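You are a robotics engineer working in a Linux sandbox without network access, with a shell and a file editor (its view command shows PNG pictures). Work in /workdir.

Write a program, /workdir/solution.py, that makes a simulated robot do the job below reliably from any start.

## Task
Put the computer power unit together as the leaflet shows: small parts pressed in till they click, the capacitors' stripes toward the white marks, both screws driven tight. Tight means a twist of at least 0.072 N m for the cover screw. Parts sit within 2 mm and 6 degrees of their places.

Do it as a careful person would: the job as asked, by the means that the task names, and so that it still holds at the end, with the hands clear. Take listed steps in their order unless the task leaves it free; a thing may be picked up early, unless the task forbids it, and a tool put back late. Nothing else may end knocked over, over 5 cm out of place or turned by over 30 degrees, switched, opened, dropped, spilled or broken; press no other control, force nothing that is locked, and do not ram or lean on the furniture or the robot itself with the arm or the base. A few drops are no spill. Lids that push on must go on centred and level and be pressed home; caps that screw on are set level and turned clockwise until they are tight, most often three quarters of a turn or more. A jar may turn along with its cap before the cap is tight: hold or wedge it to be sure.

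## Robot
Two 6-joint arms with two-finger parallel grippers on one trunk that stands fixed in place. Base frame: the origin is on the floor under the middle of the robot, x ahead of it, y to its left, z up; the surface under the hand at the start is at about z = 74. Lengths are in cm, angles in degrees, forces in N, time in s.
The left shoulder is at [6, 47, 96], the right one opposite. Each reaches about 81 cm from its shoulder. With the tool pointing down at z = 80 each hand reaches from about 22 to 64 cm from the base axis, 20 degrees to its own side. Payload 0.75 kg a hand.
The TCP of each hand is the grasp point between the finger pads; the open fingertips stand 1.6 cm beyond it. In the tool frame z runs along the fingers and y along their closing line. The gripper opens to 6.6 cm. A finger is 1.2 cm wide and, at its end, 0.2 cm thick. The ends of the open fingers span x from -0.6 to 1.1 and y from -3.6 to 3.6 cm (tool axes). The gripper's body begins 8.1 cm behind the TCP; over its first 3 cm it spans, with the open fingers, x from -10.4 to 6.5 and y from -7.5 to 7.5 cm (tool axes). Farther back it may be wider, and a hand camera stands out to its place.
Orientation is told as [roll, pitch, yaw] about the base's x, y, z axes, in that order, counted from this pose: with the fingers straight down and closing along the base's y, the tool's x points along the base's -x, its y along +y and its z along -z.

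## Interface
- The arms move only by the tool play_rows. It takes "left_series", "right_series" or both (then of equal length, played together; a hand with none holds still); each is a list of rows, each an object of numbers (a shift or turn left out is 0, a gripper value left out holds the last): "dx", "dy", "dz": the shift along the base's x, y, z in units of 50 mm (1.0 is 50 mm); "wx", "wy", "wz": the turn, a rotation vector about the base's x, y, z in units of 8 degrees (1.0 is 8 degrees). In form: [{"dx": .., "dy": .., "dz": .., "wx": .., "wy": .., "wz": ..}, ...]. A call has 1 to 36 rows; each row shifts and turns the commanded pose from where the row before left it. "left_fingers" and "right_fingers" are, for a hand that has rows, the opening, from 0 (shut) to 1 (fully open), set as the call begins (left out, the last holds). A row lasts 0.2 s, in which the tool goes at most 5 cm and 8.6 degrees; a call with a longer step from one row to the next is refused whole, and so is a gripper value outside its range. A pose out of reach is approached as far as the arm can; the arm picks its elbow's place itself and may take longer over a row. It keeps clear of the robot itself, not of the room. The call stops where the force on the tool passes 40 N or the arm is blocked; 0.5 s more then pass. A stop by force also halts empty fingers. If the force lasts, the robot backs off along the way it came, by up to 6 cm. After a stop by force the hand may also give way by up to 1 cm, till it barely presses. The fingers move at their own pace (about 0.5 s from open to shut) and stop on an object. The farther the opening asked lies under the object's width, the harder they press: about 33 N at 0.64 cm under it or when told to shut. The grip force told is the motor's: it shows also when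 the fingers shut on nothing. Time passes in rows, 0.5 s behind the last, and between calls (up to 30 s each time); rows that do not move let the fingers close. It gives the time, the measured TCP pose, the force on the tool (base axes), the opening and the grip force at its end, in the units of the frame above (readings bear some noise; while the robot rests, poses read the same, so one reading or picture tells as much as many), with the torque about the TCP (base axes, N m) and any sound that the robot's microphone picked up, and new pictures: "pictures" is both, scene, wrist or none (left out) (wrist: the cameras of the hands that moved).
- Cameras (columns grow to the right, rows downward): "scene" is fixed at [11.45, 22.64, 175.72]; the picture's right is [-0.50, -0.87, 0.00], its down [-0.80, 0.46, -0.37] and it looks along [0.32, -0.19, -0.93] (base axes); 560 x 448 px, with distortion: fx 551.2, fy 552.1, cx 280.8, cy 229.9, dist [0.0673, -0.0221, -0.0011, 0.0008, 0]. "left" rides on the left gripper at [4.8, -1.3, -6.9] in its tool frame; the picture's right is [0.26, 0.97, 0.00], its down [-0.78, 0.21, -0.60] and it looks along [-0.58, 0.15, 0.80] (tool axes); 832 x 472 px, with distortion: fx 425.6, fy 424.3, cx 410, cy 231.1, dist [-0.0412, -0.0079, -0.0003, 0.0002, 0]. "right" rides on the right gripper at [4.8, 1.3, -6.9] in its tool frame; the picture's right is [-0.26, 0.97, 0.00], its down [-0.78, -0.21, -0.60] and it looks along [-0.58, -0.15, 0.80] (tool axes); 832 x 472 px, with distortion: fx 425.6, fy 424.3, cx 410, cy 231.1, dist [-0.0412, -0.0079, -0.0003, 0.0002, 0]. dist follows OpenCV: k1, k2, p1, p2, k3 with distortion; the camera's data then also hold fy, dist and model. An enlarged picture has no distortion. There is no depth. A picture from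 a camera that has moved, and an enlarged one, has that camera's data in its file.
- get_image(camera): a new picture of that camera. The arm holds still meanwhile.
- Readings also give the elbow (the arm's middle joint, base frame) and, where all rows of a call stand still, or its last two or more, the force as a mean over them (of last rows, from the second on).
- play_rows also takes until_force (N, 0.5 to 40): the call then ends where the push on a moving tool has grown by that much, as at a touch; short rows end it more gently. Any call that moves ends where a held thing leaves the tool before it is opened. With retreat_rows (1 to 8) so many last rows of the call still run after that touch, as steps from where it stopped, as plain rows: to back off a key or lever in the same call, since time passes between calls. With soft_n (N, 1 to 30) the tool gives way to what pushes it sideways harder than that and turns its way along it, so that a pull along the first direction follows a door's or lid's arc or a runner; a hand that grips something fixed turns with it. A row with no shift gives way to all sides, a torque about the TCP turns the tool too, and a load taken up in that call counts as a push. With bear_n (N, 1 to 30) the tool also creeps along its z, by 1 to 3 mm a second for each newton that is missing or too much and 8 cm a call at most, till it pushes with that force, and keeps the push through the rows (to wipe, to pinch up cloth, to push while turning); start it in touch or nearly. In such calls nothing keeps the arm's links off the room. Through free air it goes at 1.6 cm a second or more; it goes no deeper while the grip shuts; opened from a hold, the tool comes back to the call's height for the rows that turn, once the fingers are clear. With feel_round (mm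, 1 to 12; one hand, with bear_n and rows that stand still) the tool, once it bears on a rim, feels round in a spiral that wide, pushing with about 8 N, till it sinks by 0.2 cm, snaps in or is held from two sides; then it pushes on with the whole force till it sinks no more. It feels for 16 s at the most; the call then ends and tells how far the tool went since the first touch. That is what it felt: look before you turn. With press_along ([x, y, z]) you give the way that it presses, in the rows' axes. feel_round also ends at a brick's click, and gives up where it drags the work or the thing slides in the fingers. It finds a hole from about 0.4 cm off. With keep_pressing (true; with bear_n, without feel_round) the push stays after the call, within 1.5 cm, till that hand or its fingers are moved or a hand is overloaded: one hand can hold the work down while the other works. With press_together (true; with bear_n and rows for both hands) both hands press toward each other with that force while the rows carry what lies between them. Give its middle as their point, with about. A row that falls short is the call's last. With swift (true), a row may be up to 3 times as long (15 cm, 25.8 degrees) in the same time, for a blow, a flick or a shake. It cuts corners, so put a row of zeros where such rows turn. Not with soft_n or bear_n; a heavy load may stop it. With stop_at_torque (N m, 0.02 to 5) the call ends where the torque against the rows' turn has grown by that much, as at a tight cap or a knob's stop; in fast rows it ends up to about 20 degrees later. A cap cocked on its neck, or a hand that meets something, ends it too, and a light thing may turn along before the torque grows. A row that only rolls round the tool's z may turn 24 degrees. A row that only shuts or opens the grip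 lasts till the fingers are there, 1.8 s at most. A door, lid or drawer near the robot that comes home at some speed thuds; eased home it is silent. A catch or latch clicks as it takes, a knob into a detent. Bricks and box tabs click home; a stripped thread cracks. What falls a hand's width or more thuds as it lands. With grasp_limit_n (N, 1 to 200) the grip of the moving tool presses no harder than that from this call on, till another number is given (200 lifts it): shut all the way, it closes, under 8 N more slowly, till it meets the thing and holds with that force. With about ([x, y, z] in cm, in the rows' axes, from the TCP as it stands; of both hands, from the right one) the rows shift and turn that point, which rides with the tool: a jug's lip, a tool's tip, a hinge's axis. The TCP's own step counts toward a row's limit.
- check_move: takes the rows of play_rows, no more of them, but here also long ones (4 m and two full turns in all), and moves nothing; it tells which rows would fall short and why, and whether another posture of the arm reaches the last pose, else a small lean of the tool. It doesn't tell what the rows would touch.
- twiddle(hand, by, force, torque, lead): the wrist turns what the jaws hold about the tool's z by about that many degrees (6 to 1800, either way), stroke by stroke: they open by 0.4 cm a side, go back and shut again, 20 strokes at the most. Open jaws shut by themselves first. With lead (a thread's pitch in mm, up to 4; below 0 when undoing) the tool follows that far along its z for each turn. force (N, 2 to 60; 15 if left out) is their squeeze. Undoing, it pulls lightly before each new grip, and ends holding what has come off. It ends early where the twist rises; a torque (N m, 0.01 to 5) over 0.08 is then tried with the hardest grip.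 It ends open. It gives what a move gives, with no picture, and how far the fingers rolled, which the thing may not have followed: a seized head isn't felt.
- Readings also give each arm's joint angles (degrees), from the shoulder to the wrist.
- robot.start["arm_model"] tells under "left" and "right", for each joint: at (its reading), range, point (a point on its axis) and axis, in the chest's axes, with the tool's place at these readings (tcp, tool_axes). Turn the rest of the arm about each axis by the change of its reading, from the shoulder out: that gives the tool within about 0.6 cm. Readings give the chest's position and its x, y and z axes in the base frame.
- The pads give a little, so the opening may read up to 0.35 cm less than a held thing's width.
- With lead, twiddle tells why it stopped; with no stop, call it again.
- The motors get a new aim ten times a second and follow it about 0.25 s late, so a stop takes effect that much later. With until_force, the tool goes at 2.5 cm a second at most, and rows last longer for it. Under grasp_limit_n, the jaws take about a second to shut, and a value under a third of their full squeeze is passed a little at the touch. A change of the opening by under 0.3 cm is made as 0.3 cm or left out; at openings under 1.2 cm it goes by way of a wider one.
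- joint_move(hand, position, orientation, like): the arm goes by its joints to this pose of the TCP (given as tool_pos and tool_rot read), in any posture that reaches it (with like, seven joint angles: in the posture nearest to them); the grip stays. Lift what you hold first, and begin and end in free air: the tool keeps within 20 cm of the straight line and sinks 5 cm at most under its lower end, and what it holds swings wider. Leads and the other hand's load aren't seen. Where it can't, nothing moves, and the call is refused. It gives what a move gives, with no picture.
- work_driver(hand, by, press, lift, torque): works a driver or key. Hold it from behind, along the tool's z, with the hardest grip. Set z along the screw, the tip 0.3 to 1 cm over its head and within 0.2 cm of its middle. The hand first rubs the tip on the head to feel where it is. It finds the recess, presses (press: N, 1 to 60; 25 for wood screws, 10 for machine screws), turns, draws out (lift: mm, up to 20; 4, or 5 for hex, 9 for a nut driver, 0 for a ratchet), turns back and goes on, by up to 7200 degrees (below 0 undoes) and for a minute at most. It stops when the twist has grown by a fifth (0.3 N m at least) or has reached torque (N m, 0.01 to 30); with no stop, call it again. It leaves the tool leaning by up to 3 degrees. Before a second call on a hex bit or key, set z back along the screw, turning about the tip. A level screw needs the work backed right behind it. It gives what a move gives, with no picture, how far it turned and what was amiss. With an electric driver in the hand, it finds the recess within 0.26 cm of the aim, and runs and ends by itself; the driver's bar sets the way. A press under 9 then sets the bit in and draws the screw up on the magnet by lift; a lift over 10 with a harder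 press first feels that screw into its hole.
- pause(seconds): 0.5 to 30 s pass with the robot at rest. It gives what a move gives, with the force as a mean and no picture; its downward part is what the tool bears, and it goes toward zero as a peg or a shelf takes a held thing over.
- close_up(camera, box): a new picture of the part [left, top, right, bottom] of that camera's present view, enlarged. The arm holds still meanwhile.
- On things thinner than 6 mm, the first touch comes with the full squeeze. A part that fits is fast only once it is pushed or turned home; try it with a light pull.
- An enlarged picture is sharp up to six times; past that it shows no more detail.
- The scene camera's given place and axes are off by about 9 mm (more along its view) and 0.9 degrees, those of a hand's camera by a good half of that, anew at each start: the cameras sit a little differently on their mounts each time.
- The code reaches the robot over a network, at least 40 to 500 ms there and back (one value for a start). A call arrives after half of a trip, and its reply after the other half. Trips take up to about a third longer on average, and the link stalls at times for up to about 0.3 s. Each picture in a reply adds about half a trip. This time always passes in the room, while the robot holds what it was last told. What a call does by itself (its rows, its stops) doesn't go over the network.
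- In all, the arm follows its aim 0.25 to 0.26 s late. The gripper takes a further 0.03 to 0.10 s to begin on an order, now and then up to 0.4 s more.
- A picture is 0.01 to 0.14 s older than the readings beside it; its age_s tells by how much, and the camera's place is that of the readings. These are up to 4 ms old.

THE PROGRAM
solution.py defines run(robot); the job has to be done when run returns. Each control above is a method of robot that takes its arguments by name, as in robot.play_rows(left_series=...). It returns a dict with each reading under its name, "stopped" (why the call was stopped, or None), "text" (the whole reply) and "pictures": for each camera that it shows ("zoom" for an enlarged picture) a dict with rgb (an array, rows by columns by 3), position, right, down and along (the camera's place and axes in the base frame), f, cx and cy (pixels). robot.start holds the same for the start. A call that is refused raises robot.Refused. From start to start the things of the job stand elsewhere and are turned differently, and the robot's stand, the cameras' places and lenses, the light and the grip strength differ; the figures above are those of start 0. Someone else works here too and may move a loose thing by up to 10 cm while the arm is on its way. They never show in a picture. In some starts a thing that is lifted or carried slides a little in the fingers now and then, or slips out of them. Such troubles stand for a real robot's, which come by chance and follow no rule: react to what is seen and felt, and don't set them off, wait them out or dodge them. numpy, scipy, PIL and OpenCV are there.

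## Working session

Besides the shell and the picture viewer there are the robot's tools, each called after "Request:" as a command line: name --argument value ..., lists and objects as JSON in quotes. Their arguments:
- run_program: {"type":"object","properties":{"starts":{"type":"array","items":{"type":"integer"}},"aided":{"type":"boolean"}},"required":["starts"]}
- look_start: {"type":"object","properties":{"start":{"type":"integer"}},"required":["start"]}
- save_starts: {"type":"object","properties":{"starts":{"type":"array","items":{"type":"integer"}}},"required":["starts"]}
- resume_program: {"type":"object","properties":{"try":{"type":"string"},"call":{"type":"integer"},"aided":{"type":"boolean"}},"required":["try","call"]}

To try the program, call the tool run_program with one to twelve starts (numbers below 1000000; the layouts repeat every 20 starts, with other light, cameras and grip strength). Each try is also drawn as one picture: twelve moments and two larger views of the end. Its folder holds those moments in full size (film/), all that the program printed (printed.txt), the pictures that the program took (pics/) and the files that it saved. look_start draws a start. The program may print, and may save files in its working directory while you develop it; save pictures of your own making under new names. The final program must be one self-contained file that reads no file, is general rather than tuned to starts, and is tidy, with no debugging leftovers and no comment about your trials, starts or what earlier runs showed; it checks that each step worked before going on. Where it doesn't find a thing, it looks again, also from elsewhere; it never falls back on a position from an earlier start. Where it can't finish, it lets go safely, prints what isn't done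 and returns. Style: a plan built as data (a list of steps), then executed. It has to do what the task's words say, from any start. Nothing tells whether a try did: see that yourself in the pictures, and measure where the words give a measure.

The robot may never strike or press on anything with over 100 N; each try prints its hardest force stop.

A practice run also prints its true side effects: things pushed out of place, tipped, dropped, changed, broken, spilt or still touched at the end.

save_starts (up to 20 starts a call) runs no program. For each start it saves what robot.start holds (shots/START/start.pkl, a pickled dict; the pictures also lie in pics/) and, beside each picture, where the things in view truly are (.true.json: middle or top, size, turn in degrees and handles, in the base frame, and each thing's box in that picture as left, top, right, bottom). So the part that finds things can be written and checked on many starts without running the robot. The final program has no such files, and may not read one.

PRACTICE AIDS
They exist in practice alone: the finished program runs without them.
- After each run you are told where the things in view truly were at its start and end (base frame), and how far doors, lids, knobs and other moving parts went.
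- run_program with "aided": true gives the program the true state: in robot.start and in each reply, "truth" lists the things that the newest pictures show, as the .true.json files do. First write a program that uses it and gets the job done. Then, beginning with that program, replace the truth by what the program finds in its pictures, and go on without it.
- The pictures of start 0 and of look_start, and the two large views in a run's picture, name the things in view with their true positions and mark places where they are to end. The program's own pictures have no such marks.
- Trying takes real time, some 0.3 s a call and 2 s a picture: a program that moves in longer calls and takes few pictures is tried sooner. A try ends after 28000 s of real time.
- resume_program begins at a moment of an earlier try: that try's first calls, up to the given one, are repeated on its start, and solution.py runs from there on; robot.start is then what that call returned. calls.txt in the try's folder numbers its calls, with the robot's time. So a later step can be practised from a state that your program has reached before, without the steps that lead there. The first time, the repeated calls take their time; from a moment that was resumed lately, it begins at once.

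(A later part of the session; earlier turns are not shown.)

Request:
run_program --starts '[20,21,22,23,25,29,31,34]'

```text
start 20: the program ran to its end; ended at 2273 s after 1195 calls; force stops 0; side effects: none; picture: runs/045_start20/film.png
truly, at the start (base frame, cm): supply board middle [48.5, 22.6, 78.6], turned -90.0 degrees; case fan middle [35.4, 37.4, 79.2], turned 164.0 degrees; supply cover middle [47.4, -17.9, 79.8], turned 69.0 degrees; ceramic fuse middle [31.0, 22.5, 76.3], turned -90.0 degrees; copper choke middle [43.6, 37.6, 75.8], turned -58.0 degrees; control card middle [31.0, 32.0, 77.8], turned -90.0 degrees; capacitor middle [32.5, -3.2, 76.3], turned 76.0 degrees; capacitor middle [52.4, 41.1, 76.3], turned -55.0 degrees; cover screw middle [37.7, -4.1, 75.5], turned -167.0 degrees; cover screw middle [35.2, -19.8, 75.5], turned 155.0 degrees; cross screwdriver middle [33.8, -25.9, 85.4], turned -115.0 degrees; steel supply case middle [43.5, 5.4, 79.3], turned -90.0 degrees; brown work board middle [42.5, 5.5, 78.3], turned -90.0 degrees; power unit leaflet middle [72.1, 3.7, 87.3], turned -86.0 degrees
truly, at the end (base frame, cm): supply board middle [43.6, 6.0, 78.3], turned -90.0 degrees; case fan middle [41.4, -0.6, 79.4], turned -90.0 degrees; supply cover middle [43.6, 5.4, 80.5], turned 90.0 degrees; copper choke middle [43.0, 8.9, 78.1], turned 90.0 degrees; control card middle [40.2, 5.0, 78.8], turned -90.0 degrees; capacitor middle [47.9, 8.7, 78.3], turned -89.0 degrees; cover screw middle [38.8, 11.8, 83.7], turned 174.0 degrees; cover screw middle [35.2, -19.8, 75.5], turned 155.0 degrees; cross screwdriver middle [33.8, -26.0, 85.4], turned -115.0 degrees
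Setback: the capacitor 2 is not where it was.
calls 1195 pics 321 real 2646 s, robot 1765 s

start 21: the program ran to its end; ended at 3008 s after 1643 calls; force stops 0; side effects: none; picture: runs/045_start21/film.png
truly, at the start (base frame, cm): supply board middle [38.5, 27.6, 78.6], turned -90.0 degrees; case fan middle [35.8, 47.6, 79.2], turned 83.0 degrees; supply cover middle [38.6, -16.2, 79.8], turned -81.0 degrees; ceramic fuse middle [21.0, 27.5, 76.3], turned -90.0 degrees; copper choke middle [43.1, 43.4, 75.8], turned -118.0 degrees; control card middle [21.0, 37.0, 77.8], turned -90.0 degrees; capacitor middle [31.9, -3.6, 76.3], turned -26.0 degrees; capacitor middle [37.4, 37.0, 76.3], turned 93.0 degrees; cover screw middle [23.8, 26.3, 75.5], turned 138.0 degrees; cover screw middle [47.0, 16.2, 75.5], turned -18.0 degrees; steel supply case middle [33.5, 10.4, 79.3], turned -90.0 degrees; brown work board middle [32.5, 10.5, 78.3], turned -90.0 degrees; cross screwdriver middle [23.8, -20.9, 85.4], turned -115.0 degrees; power unit leaflet middle [63.6, 6.9, 87.3], turned -91.0 degrees
truly, at the end (base frame, cm): supply cover middle [33.6, 10.4, 80.5], turned -90.0 degrees; copper choke middle [51.0, 40.4, 74.6], turned -8.0 degrees; cover screw middle [23.8, 26.3, 75.5], turned 138.0 degrees; cover screw middle [38.4, 4.0, 83.7], turned -106.0 degrees; cross screwdriver middle [23.9, -20.9, 85.4], turned -125.0 degrees; replacement battery middle [41.5, -63.5, 74.9], turned 2.0 degrees
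Setback: the fuse does not come up.
Setback: the left hand was stopped on its way.
Setback: the choke is not to be found.
SKIPPED choke the choke is not to be found
calls 1643 pics 453 real 3232 s, robot 2132 s

start 22: the program ran to its end; ended at 3269 s after 1646 calls; force stops 0; side effects: none; picture: runs/045_start22/film.png
truly, at the start (base frame, cm): supply board middle [43.5, 17.6, 78.6], turned -90.0 degrees; case fan middle [28.0, 35.8, 79.2], turned -114.0 degrees; supply cover middle [42.5, -19.0, 79.8], turned -90.0 degrees; ceramic fuse middle [26.0, 17.5, 76.3], turned -90.0 degrees; copper choke middle [33.2, 18.2, 76.0], turned -54.0 degrees; control card middle [26.0, 27.0, 77.8], turned -90.0 degrees; capacitor middle [50.9, -0.2, 76.3], turned -7.0 degrees; capacitor middle [24.9, 12.5, 76.3], turned -16.0 degrees; cover screw middle [25.8, -23.8, 75.5], turned -151.0 degrees; cover screw middle [50.5, 5.4, 75.5], turned -16.0 degrees; cross screwdriver middle [28.8, -30.9, 85.4], turned -115.0 degrees; steel supply case middle [38.5, 0.4, 79.3], turned -90.0 degrees; brown work board middle [37.5, 0.5, 78.3], turned -90.0 degrees; power unit leaflet middle [65.1, -12.2, 87.3], turned -92.0 degrees
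truly, at the end (base frame, cm): supply board middle [38.4, 1.2, 78.3], turned -90.0 degrees; case fan middle [26.2, 31.9, 77.5], turned -112.0 degrees; supply cover middle [38.5, 0.6, 80.5], turned -90.0 degrees; copper choke middle [37.8, 4.1, 78.1], turned 90.0 degrees; capacitor middle [42.7, 3.8, 78.3], turned -91.0 degrees; capacitor middle [42.7, 0.3, 78.3], turned -89.0 degrees; cover screw middle [25.8, -23.8, 75.5], turned -151.0 degrees; cover screw middle [33.7, 6.9, 83.7], turned 90.0 degrees; cross screwdriver middle [28.8, -30.9, 85.4], turned -115.0 degrees
Setback: the capacitor 1 is not where it was.
Setback: the fan is not where it was.
Setback: the fan is not to be found.
SKIPPED fan the fan is not where it was
calls 1646 pics 488 real 3311 s, robot 2186 s

start 23: the program ran to its end; ended at 2400 s after 1158 calls; force stops 0; side effects: none; picture: runs/045_start23/film.png
truly, at the start (base frame, cm): supply board middle [48.5, 17.6, 78.6], turned -90.0 degrees; case fan middle [54.3, 34.2, 79.2], turned 23.0 degrees; supply cover middle [46.1, -28.3, 79.8], turned -96.0 degrees; ceramic fuse middle [31.0, 17.5, 76.3], turned -90.0 degrees; copper choke middle [41.6, 38.3, 75.8], turned 163.0 degrees; control card middle [31.0, 27.0, 77.8], turned -90.0 degrees; capacitor middle [32.6, -9.6, 76.3], turned 2.0 degrees; capacitor middle [39.2, 20.8, 76.3], turned 6.0 degrees; cover screw middle [28.8, -19.7, 75.5], turned 155.0 degrees; cover screw middle [35.2, -24.7, 75.5], turned -47.0 degrees; cross screwdriver middle [33.8, -30.9, 85.4], turned -115.0 degrees; steel supply case middle [43.5, 0.4, 79.3], turned -90.0 degrees; brown work board middle [42.5, 0.5, 78.3], turned -90.0 degrees; power unit leaflet middle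 [71.0, -3.4, 87.3], turned -86.0 degrees
truly, at the end (base frame, cm): supply board middle [43.5, 1.2, 78.3], turned -90.0 degrees; case fan middle [41.3, -5.4, 79.4], turned -90.0 degrees; supply cover middle [43.5, 0.5, 80.5], turned -90.0 degrees; ceramic fuse middle [38.2, 2.6, 77.4], turned -90.0 degrees; copper choke middle [42.9, 34.9, 76.5], turned 3.0 degrees; control card middle [40.1, 0.2, 78.8], turned -89.0 degrees; capacitor middle [47.8, 3.8, 78.3], turned -90.0 degrees; capacitor middle [47.8, 0.3, 78.3], turned -89.0 degrees; cover screw middle [38.7, 6.9, 83.7], turned 79.0 degrees; cover screw middle [35.2, -24.7, 75.5], turned -47.0 degrees; cross screwdriver middle [33.8, -30.9, 85.4], turned -115.0 degrees
Setback: the fingers did not close on the choke.
SKIPPED choke the fingers did not close on the choke
calls 1158 pics 334 real 2663 s, robot 1629 s

start 25: the program ran to its end; ended at 1970 s after 1114 calls; force stops 0; side effects: none; picture: runs/045_start25/film.png
truly, at the start (base frame, cm): supply board middle [53.5, 17.6, 78.6], turned -90.0 degrees; case fan middle [50.9, 33.6, 79.2], turned -121.0 degrees; supply cover middle [52.7, -22.7, 79.8], turned -78.0 degrees; ceramic fuse middle [36.0, 17.5, 76.3], turned -90.0 degrees; copper choke middle [38.1, 6.1, 75.8], turned -46.0 degrees; control card middle [36.0, 27.0, 77.8], turned -90.0 degrees; capacitor middle [42.1, 32.8, 76.3], turned -177.0 degrees; capacitor middle [35.7, 1.5, 76.3], turned 126.0 degrees; cover screw middle [35.7, 10.1, 75.5], turned 67.0 degrees; cover screw middle [43.0, -10.9, 75.5], turned -112.0 degrees; cross screwdriver middle [38.8, -30.9, 85.4], turned -114.0 degrees; steel supply case middle [48.5, 0.4, 79.3], turned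 -90.0 degrees; brown work board middle [47.5, 0.5, 78.3], turned -90.0 degrees
truly, at the end (base frame, cm): supply board middle [48.7, 1.0, 78.3], turned -90.0 degrees; case fan middle [46.4, -5.5, 79.4], turned -90.0 degrees; supply cover middle [48.6, 0.4, 80.5], turned -90.0 degrees; cover screw middle [43.8, 6.9, 83.7], turned 83.0 degrees; cover screw middle [43.0, -10.9, 75.5], turned -112.0 degrees; cross screwdriver middle [38.8, -30.9, 85.4], turned -115.0 degrees
Setback: the left hand was stopped short of its goal.
Setback: the left hand was stopped on its way.
calls 1114 pics 296 real 2211 s, robot 1478 s

start 29: the program ran to its end; ended at 1935 s after 1144 calls; force stops 0; side effects: none; picture: runs/045_start29/film.png
truly, at the start (base frame, cm): supply board middle [53.5, 17.6, 78.6], turned -90.0 degrees; case fan middle [51.4, 34.7, 79.2], turned -159.0 degrees; supply cover middle [54.4, -25.4, 79.8], turned -90.0 degrees; ceramic fuse middle [36.0, 17.5, 76.3], turned -90.0 degrees; copper choke middle [43.3, 29.9, 75.8], turned 142.0 degrees; control card middle [36.0, 27.0, 77.8], turned -90.0 degrees; capacitor middle [34.0, 34.7, 76.3], turned 161.0 degrees; capacitor middle [44.3, 21.7, 76.3], turned -12.0 degrees; cover screw middle [41.6, -27.1, 75.5], turned -56.0 degrees; cover screw middle [34.8, -3.8, 75.5], turned -161.0 degrees; cross screwdriver middle [38.8, -30.9, 85.4], turned -115.0 degrees; steel supply case middle [48.5, 0.4, 79.3], turned -90.0 degrees; brown work board middle [47.5, 0.5, 78.3], turned -90.0 degrees
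truly, at the end (base frame, cm): supply board middle [48.5, 1.1, 78.3], turned -91.0 degrees; case fan middle [46.3, -5.4, 79.4], turned -90.0 degrees; supply cover middle [48.5, 0.5, 80.5], turned -90.0 degrees; copper choke middle [47.9, 4.1, 78.1], turned 89.0 degrees; control card middle [45.1, 0.2, 78.8], turned -91.0 degrees; capacitor middle [52.8, 3.7, 78.3], turned -90.0 degrees; capacitor middle [52.8, 0.2, 78.3], turned -88.0 degrees; cover screw middle [43.7, 6.9, 83.7], turned -111.0 degrees; cover screw middle [34.7, -3.8, 75.5], turned -161.0 degrees; cross screwdriver middle [38.8, -31.0, 85.4], turned -115.0 degrees
Setback: the fuse does not come up.
calls 1144 pics 297 real 2263 s, robot 1523 s

start 31: the program ran to its end; ended at 1944 s after 985 calls; force stops 0; side effects: none; picture: runs/045_start31/film.png
truly, at the start (base frame, cm): supply board middle [43.5, 27.6, 78.6], turned -90.0 degrees; case fan middle [52.0, 39.8, 79.2], turned 3.0 degrees; supply cover middle [42.5, -9.0, 79.8], turned -90.0 degrees; ceramic fuse middle [26.0, 27.5, 76.3], turned -90.0 degrees; copper choke middle [41.5, 44.1, 75.8], turned -170.0 degrees; control card middle [26.0, 37.0, 77.8], turned -90.0 degrees; capacitor middle [26.4, 42.1, 76.3], turned 83.0 degrees; capacitor middle [46.7, 46.3, 76.3], turned -99.0 degrees; cover screw middle [29.2, 16.6, 75.5], turned 60.0 degrees; cover screw middle [35.5, -18.4, 75.5], turned 143.0 degrees; steel supply case middle [38.5, 10.4, 79.3], turned -90.0 degrees; brown work board middle [37.5, 10.5, 78.3], turned -90.0 degrees; cross screwdriver middle [28.8, -20.9, 85.4], turned -115.0 degrees; power unit leaflet middle [67.1, 13.3, 87.3], turned -85.0 degrees
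truly, at the end (base frame, cm): case fan middle [36.3, 4.5, 79.4], turned -90.0 degrees; supply cover middle [38.5, 10.5, 80.5], turned -90.0 degrees; cover screw middle [33.7, 16.8, 83.7], turned -99.0 degrees; cover screw middle [35.5, -18.4, 75.5], turned 143.0 degrees; cross screwdriver middle [28.8, -20.9, 85.4], turned -115.0 degrees; replacement battery middle [46.5, -63.5, 74.9], turned 2.0 degrees
Setback: the choke is not where it was.
calls 985 pics 294 real 2291 s, robot 1400 s

start 34: the program ran to its end; ended at 2436 s after 1308 calls; force stops 0; side effects: none; picture: runs/045_start34/film.png
truly, at the start (base frame, cm): supply board middle [38.5, 22.6, 78.6], turned -90.0 degrees; case fan middle [35.0, 43.4, 79.2], turned -110.0 degrees; supply cover middle [37.6, -22.3, 79.8], turned 70.0 degrees; copper choke middle [30.8, 33.1, 75.8], turned -151.0 degrees; control card middle [21.0, 32.0, 77.8], turned -90.0 degrees; capacitor middle [23.2, 11.6, 76.3], turned 134.0 degrees; capacitor middle [22.7, 6.8, 76.3], turned 139.0 degrees; steel supply case middle [33.5, 5.4, 79.3], turned -90.0 degrees; cross screwdriver middle [23.8, -25.9, 85.4], turned -114.0 degrees; brown work board middle [32.5, 5.5, 78.3], turned -90.0 degrees; power unit leaflet middle [61.2, 6.4, 87.3], turned -86.0 degrees
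truly, at the end (base frame, cm): supply board middle [33.6, 6.1, 78.3], turned -90.0 degrees; case fan middle [31.4, -0.6, 79.4], turned -90.0 degrees; supply cover middle [33.6, 5.5, 80.5], turned 90.0 degrees; ceramic fuse middle [28.3, 7.4, 77.4], turned -90.0 degrees; copper choke middle [33.0, 9.1, 78.1], turned -90.0 degrees; control card middle [30.2, 5.2, 78.8], turned 91.0 degrees; capacitor middle [37.9, 5.3, 78.3], turned -92.0 degrees; cover screw middle [24.6, 8.1, 75.5], turned -132.0 degrees; cross screwdriver middle [23.9, -25.9, 85.4], turned -115.0 degrees; replacement battery middle [41.5, -68.5, 74.9], turned 2.0 degrees
Setback: the screw 1 is not where it was.
Setback: no hand can take the screw 1.
SKIPPED screw 1 no hand can take the screw 1
calls 1308 pics 358 real 2843 s, robot 1795 s
```

```bash
cd /workdir && for s in 20 21 22 23 25 29 31 34; do echo "== $s"; grep -E "\[drop\]|fallen|spotted|Setback: [^d]|SKIPPED" runs/045_start$s/trace.txt | awk '/\[drop\]/{on=1} on' | sed -E 's/^ *\[[0-9]+ t[0-9]+\] //; s/ cpu.*//; s/ +/ /g' | cut -c1-90 | tr '\n' ';' | sed 's/ \[drop\]/\n/g; s/fallen [a-z]*\( [12]\)\? //g'; echo; done | cut -c1-420
```

```text
== 20

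 board from 2.7;True (5.59 17.22 1.55|0 0 0) up [ 0. -0.01 1. ];
 fuse from 2.7;True (-11.54 16.98 1.16|1 19 0) up [ 0.33 -0.01 0.95];
 choke from 1.7;True (0.25 33.49 0.74|92 25 26) up [ 0.53 -0.85 -0.07];
 card from 1.6;True (-11.57 26.50 0.28|-0 0 0) up [0. 0. 1.];
 capacitor 1 from 1.6;True (11.71 36.66 1.16|28 -86 27) up [-0.82 -0.58 0.01];Setback: the capacitor 2 is not where it was.;True (0.67 21.33 1.12|-1 -82 5) up [-0.99 -0.05 0.13];
 fan from 2.1;True (-7.17 32.02 -0.00|0 -0 -105) up [-0.01 -0. 1. ];spotted screw 1 (-5.41 -9.10 0.23|74 37 44);
 screw 1 from 2.4;True (-5.54 -9.14 0.32|77 39 43) up [ 0.8 -0.59 0.1 ];
 cover from 2.9;True (4.64 -23.65 0.21|-0 -0 159) up [-0. -0. 1.];
== 21

 screw 1 from 1.6;True (14.67 4.81 0.20|18 -103 -128) up [-0.32 0.92 0.21];
 board from 2.3;True (6.03 17.04 1.49|0 0 -0) up [ 0.01 -0.01 1. ];
 fuse from 2.7;True (-11.49 17.03 1.09|2 25 1) up [ 0.42 -0.03 0.91];Setback: the fuse does not come up.;True (-11.49 16.92 1.12|-0 -10 -0) up [-0.18 0. 0.98];
 choke from 2.8;True (11.32 34.26 0.68|-29 -115 108) up [-0.47 -0.88 -0.06];Setback: the left hand was stopped on its way.;False False up False;Setback: the choke is not to be found.;False False up False;Setback: the choke is not to be found.;False False up False;Setback: the choke is not to be found.;False False up False;Setback: the choke is not to be found.;SKIPPED choke the choke is not to be found;
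 card from 1.6;True (-11.52 26.48 0.31|0 -0 0) up [-0.01 -0. 1. ];
 capacitor 1 from 1.6;True (7.19 26.43 1.15|-18 -89 22) up [-1. -0.05 -0. ];
 fan from 1.9;True (3.29 37.03 0.01|-0 -0 173) up [-0. -0. 1.];
 cover from 1.6;True (5.81 -26.94 0.00|0 -0 9) up [-0.01 -0.01 1. ];
== 22

 screw 1 from 2.0;True (14.26 4.56 0.06|67 -17 -33) up [-0.51 -0.78 0.37];
 board from 2.3;True (5.87 17.11 1.47|-0 0 -0) up [0. 0. 1.];
 fuse from 3.0;True (-11.48 17.00 1.15|8 0 -180) up [-0.08 -0. 1. ];
 choke from 2.8;True (-5.83 17.84 1.07|87 65 68) up [ 0.98 -0.1 -0.16];
 card from 1.8;True (-11.53 26.90 0.59|9 0 0) up [ 0. -0.15 0.99];
 capacitor 1 from 2.1;True (-12.99 10.00 1.16|-88 -40 -62) up [ 0.28 0.96 -0.01];Setback: the capacitor 1 is not where it was.;True (-11.55 5.09 0.76|52 -73 114) up [ 0.23 -0.92 0.3 ];Setback: the capacitor 1 is not where it was.;True (-11.52 5.11 1.13|57 78 -64) up [ 0.22 -0.98 0.01];
 fan from 2.9;False False up False;spotted fan (-8.98 31.82 -0.03|-0 -0 -110);Setback: the fan is not where it was.;False False up False;spotted fan (-8.96 31.85 -0.03|-0 -0 -110);Setback: the fan is not where it was.;False False up False;Setback: the fan is not to be found.;False False up False;spotted fan (-8.97 31.87 -0.03|-0 -0 -110);Setback: the fan is not where it was.;False False up False;Setback: the fan is n
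 cover from 3.0;True (4.44 -19.85 0.18|1 -0 -180) up [-0.01 0. 1. ];
== 23

 board from 2.9;True (5.71 17.53 1.43|1 1 -1) up [ 0.01 -0.01 1. ];
 fuse from 2.2;True (-11.49 17.00 1.16|0 1 -0) up [ 0.01 -0.01 1. ];
 choke from 2.8;True (1.00 39.44 -0.16|1 -82 -9) up [-0.99 0.09 0.13];Setback: the fingers did not close on the choke.;True (1.05 39.03 -0.08|-6 -86 -6) up [-0.99 0.13 0.07];Setback: the fingers did not close on the choke.;True (0.34 32.85 1.13|-63 -65 -74) up [0. 0.99 0.14];Setback: the fingers did not close on the choke.;True (0.39 32.94 1.08|-60 62 77) up [-0.01 0.98 0.2 ];Setback: the fingers did not close on the
 card from 2.7;True (-11.51 26.53 0.30|0 -1 0) up [-0.01 -0.01 1. ];
 capacitor 1 from 2.8;True (-3.69 22.53 1.07|79 -55 64) up [ 0.11 -0.99 -0. ];
 fan from 2.1;True (11.78 33.82 -0.01|0 -1 112) up [-0. -0.01 1. ];
 cover from 3.0;True (3.12 -28.95 0.01|1 -1 173) up [ 0.01 -0.01 1. ];
 screw 1 from 2.4;True (-14.87 -20.42 0.08|21 93 126) up [0.43 0.85 0.3 ];
== 25

 board from 1.6;True (5.62 17.44 1.50|0 0 -0) up [ 0. -0.01 1. ];
 fuse from 2.6;True (-11.49 16.64 1.46|-1 -3 -178) up [0.01 0.03 1. ];
 choke from 2.0;True (-10.86 7.05 0.78|89 35 33) up [ 0.69 -0.72 -0.07];
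 card from 1.6;True (-11.51 26.45 0.34|0 -1 0) up [-0.01 -0. 1. ];
 capacitor 1 from 2.4;True (-5.44 30.28 1.16|-70 -69 -66) up [-0.03 1. -0.02];
 fan from 1.5;True (3.44 33.08 -0.01|0 0 -31) up [ 0. -0. 1.];
 cover from 2.5;True (4.74 -23.33 0.04|0 -1 12) up [-0.01 -0.01 1. ];
 screw 1 from 1.6;True (-11.14 9.72 0.18|62 -51 -62) up [-0.94 -0.23 0.25];Setback: the left hand was stopped short of its goal.;Setback: the left hand was stopped on its way.;
== 29

 board from 1.6;True (5.62 17.43 1.46|-0 -0 -0) up [-0. 0. 1.];
 fuse from 2.6;True (-11.54 17.03 1.16|-0 -25 0) up [-0.43 0. 0.9 ];Setback: the fuse does not come up.;True (-11.56 17.05 1.15|-24 2 -178) up [ 0.26 -0.02 0.96];
 choke from 1.9;True (-3.04 28.69 0.76|51 -99 -93) up [-0.8 0.6 -0.08];
 card from 2.0;True (-11.48 26.51 0.31|0 1 0) up [ 0.01 -0.01 1. ];
 capacitor 1 from 2.7;True (-0.61 23.60 1.08|66 -69 64) up [-0.09 -1. 0.02];
 fan from 1.9;True (4.02 34.39 0.05|1 1 -69) up [ 0.01 -0.02 1. ];
 cover from 2.5;True (6.48 -26.22 0.02|0 -0 -179) up [-0. 0. 1.];
 screw 1 from 2.6;True (-6.32 -28.39 0.20|16 101 129) up [0.31 0.92 0.24];
== 31

 board from 2.2;True (5.70 17.09 1.41|0 0 -0) up [ 0.01 -0.01 1. ];
 fuse from 1.6;True (-11.48 16.94 1.17|1 0 -1) up [ 0.01 -0.01 1. ];Setback: the choke is not where it was.;spotted choke (5.60 33.91 0.76|75 -64 -61);
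 choke from 2.2;True (5.32 33.95 0.63|78 -59 -63) up [-0.98 -0.2 -0.01];
 card from 1.6;True (-11.51 26.49 0.33|0 0 -0) up [ 0.01 -0. 1. ];
 capacitor 1 from 2.3;True (-13.09 31.95 1.14|-123 21 -125) up [ 0.99 -0.13 0. ];
 fan from 1.7;True (14.55 29.35 -0.02|1 -0 93) up [ 0. -0.01 1. ];spotted screw 2 (-2.08 -28.12 0.23|79 1 1);
 cover from 2.6;True (4.97 -19.59 0.12|0 -0 -180) up [-0. 0. 1.];
 screw 1 from 1.8;True (-7.39 6.00 0.26|62 -55 -64) up [-0.96 -0.17 0.21];
== 34

 screw 1 from 2.8;False False up False;spotted screw 1 (-11.70 -8.05 0.23|17 106 127);
 board from 1.7;True (5.97 17.03 1.49|0 0 -0) up [ 0. -0. 1.];
 fuse from 2.5;True (-11.52 16.95 1.15|1 15 0) up [ 0.26 -0.02 0.97];
 choke from 2.7;True (-0.95 28.57 0.78|85 -47 -47) up [-0.87 -0.5 -0.07];
 card from 2.6;True (-11.55 26.52 0.32|-2 0 -180) up [ 0.02 -0. 1. ];
 capacitor 1 from 1.5;True (-10.50 -1.06 1.10|-95 -57 -108) up [0.66 0.75 0.02];
 fan from 1.9;True (2.46 37.79 0.03|-0 -0 -20) up [-0. 0. 1.];
 cover from 1.7;True (5.01 -27.75 0.06|0 -1 160) up [ 0. -0.02 1. ];Setback: the screw 1 is not where it was.;True (-8.09 3.23 0.00|64 35 -30) up [ 0.18 -0.93 0.31];Setback: no hand can take the screw 1.;Setback: no hand can take the screw 1.;Setback: no hand can take the screw 1.;Setback: no hand can take the screw 1.;SKIPPED screw 1 no hand can take the screw 1;
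```

```bash
cd /workdir && f() { grep -m$4 -B$2 -A$3 "$1" runs/045_start$5/trace.txt | sed -E 's/ cpu.*//; s/ +/ /g' | cut -c1-190; echo ---; }; f "fuse does not come up" 5 0 1 21; f "fuse does not come up" 4 0 1 29; f "stopped on its way" 6 1 1 21; f "stopped short" 5 6 1 25; grep -n "screw" runs/045_start34/trace.txt | grep -E "spotted|PLAN|FETCH|FORGET|fallen|Setback" | cut -c1-140 | head -20
```

```text
 [271 t483] trim left [ 0.09 -0.08 -0.3 -0.59 0.11 0.13]
 [272 t483] look lz reg 0.79/375 fuse 0.85/105 (-12.54 17.11 1.10|-0 30 0) pic 86
 [272 t483] trim left [ 0.02 -0.04 0. -0.81 1.76 0.21]
 [275 t489] trim left [-0.04 0.03 0.03 0.15 -0.19 -0.39]
 [277 t494] PLAY left False: stopped in row 8 (left hand): the held thing left the tool; the commanded pose is now the measured one
Setback: the fuse does not come up.
---
 [213 t346] look lz reg 0.79/540 fuse 0.86/103 (-12.62 17.13 1.21|1 -23 0) pic 66
 [213 t346] trim left [-0. 0.01 0. -0.49 -1.41 0.65]
 [214 t348] trim left [ 0.01 -0.05 0.02 -0.39 -1.64 -0.65]
 [216 t353] PLAY left False: stopped in row 8 (left hand): the held thing left the tool; the commanded pose is now the measured one
Setback: the fuse does not come up.
---
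 [446 t807] look lz reg 0.80/213 choke 0.78/164 (10.15 34.34 0.76|-29 -115 109) pic 125
 [448 t811] trim left [ 0.02 -0.05 0.2 0.25 -0.45 0.05]
 [450 t814] trim left [-0.03 0.02 0.08 0.79 0.01 -0.01]
 [453 t819] look lz reg 0.86/257 choke 0.79/237 (10.22 34.48 3.72|-30 -116 108) ray [ 0.27 0.14 -0.95] pic 126
 [453 t819] picked choke opening 2.56
 [454 t822] PLAY left False: stopped in row 4 (left hand): the held thing left the tool; the commanded pose is now the measured one
Setback: the left hand was stopped on its way.
 [455 t823] FORGET choke
---
 [1012 t1804] trim left [-0.08 0.01 -0.27 0.09 0.23 -0.32]
 [1013 t1804] look lz reg 0.84/347 screw 1 0.70/34 (-12.16 9.83 0.06|62 -50 -61) pic 277
 [1018 t1811] trim left [-0.01 0.04 0.01 0.78 0.16 -0.93]
 [1019 t1812] PLAY left False: left hand out of reach, approached as far as the arm can: row 1 (row 1: the arm would meet the robot's body; short by 1.1 cm and 1.0 degrees)
 [1020 t1813] PLAY left False: left hand out of reach, approached as far as the arm can: row 1 (row 1: the arm would meet the robot's body; short by 0.4 cm and 0.0 degrees)
Setback: the left hand was stopped short of its goal.
 [1022 t1815] PLAY left False: left hand out of reach, approached as far as the arm can: row 3 (row 3: the arm would meet the robot's body; short by 0.4 cm and 0.0 degrees)
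Setback: the left hand was stopped on its way.
 [1024 t1820] travel left (-13.78 10.51 19.40|-159 -57 -34) q [ 63 24 82 -26 80 -69]
 [1025 t1820] look lw reg 0.80/454 pic 278
 [1026 t1820] look lz reg 0.89/524 screw 1 0.78/46 (-12.14 9.87 0.04|63 -50 -60) pic 279
 [1029 t1840] PLAN screw 1 left lean 45>30 w0.9 final True to (-3.81 6.32 7.96|0 0 30)
---
5:  [16 t18] spotted screw 1 (-11.46 -7.66 0.23|15 105 129)
12:  [26 t48] spotted screw 2 (10.86 -1.12 0.23|45 80 98)
29:  [61 t113] FETCH screw 1 right (-11.10 -7.09 1.75|-25 -171 -2) w1.7 span 1.7
38:Setback: dropped the screw 1.
39:  [78 t139] FORGET screw 1
44:  [86 t146] fallen screw 1 False False up False cpu 7
47:  [90 t157] spotted screw 1 (-11.70 -8.05 0.23|17 106 127)
52:  [98 t168] FETCH screw 1 right (-11.29 -7.41 1.75|-28 -170 -2) w1.7 span 1.7
68:  [135 t232] FETCH screw 2 left (11.60 -0.79 1.99|-167 -58 -11) w0.9 span 1.0
608:  [1188 t2235] PLAN screw 1 right lean 38>37 w0.9 final True to (-3.79 6.56 8.00|-0 0 135) cpu 25
644:  [1280 t2372] FORGET screw 1
645:Setback: the screw 1 is not where it was.
650:  [1289 t2384] fallen screw 1 True (-8.09 3.23 0.00|64 35 -30) up [ 0.18 -0.93  0.31] cpu 10
654:Setback: no hand can take the screw 1.
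658:Setback: no hand can take the screw 1.
662:Setback: no hand can take the screw 1.
666:Setback: no hand can take the screw 1.
```

```bash
cd /workdir && grep -E "choke" runs/045_start23/trace.txt | grep -E "PLAN|FETCH|fallen|Setback|look" | sed -E 's/ cpu.*//; s/ +/ /g' | cut -c1-150 | sed -n 5,32p
```

```text
 [292 t533] look lz reg 0.83/435 choke 0.73/213 (-0.56 37.56 3.29|63 -84 -79) ray [ 0.15 0.48 -0.87] pic 82
Setback: dropped the choke.
 [304 t550] fallen choke True (1.00 39.44 -0.16|1 -82 -9) up [-0.99 0.09 0.13]
 [308 t579] look lz reg 0.85/447 choke 0.85/100 (0.14 39.43 -0.23|0 -83 -8) pic 88
 [311 t598] PLAN choke left lean 38>45 w1.6 final False to (-0.70 28.70 0.00|0 0 -60)
 [315 t611] look lwz reg 0.72/601 choke 0.61/161 (0.20 39.40 -0.23|-2 -83 -9) pic 90
 [318 t616] look lz reg 0.73/206 choke 0.60/94 (0.21 39.34 -0.26|-2 -83 -8) pic 91
Setback: the fingers did not close on the choke.
 [334 t646] fallen choke True (1.05 39.03 -0.08|-6 -86 -6) up [-0.99 0.13 0.07]
 [338 t663] look lz reg 0.84/491 choke 0.84/95 (0.25 39.03 -0.15|-6 -86 -6) pic 97
 [341 t683] PLAN choke left lean 0>0 w3.4 final False to (0.26 33.05 1.21|-65 -67 -69)
 [344 t686] look lwz reg 0.72/890 choke 0.68/208 (0.23 38.98 -0.20|-6 -85 -5) pic 99
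 [346 t690] look lz reg 0.76/264 choke 0.71/121 (0.21 38.99 -0.22|-5 -84 -4) pic 100
 [352 t701] look lz reg 0.78/159 choke 0.76/197 (0.21 39.01 2.67|-5 -84 -4) ray [ 0.23 -0.51 -0.83] pic 101
 [355 t706] look lwz reg 0.68/462 choke 0.72/323 (-0.58 33.33 3.31|-65 -66 -69) ray [-0.47 -0.33 -0.82] pic 103
 [361 t717] look lwz reg 0.77/1288 choke 0.72/255 (-0.32 32.88 1.18|-64 -63 -70) pic 105
 [365 t723] look lz reg 0.84/439 choke 0.81/153 (-0.63 32.84 1.17|-64 -63 -71) pic 107
 [368 t743] PLAN choke left lean 45>38 w1.5 final False to (0.20 34.70 0.00|0 0 -80)
 [372 t756] look lwz reg 0.71/770 choke 0.74/205 (-0.64 32.86 1.17|-65 -63 -71) pic 109
 [374 t760] look lz reg 0.76/260 choke 0.74/130 (-0.65 32.89 1.17|-65 -62 -71) pic 110
Setback: the fingers did not close on the choke.
 [388 t782] fallen choke True (0.34 32.85 1.13|-63 -65 -74) up [0. 0.99 0.14]
 [392 t808] look lz reg 0.86/433 choke 0.77/115 (-0.77 32.84 1.09|-62 -65 -75) pic 116
 [395 t828] PLAN choke left lean 45>37 w1.5 final False to (-0.70 28.70 0.00|0 0 -60)
 [399 t839] look lwz reg 0.55/1080 choke 0.77/304 (-0.78 32.88 1.10|-61 -65 -74) pic 118
 [401 t843] look lz reg 0.66/721 choke 0.72/132 (-0.77 32.95 1.17|-61 -65 -74) pic 119
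Setback: the fingers did not close on the choke.
 [414 t867] fallen choke True (0.39 32.94 1.08|-60 62 77) up [-0.01 0.98 0.2 ]
```

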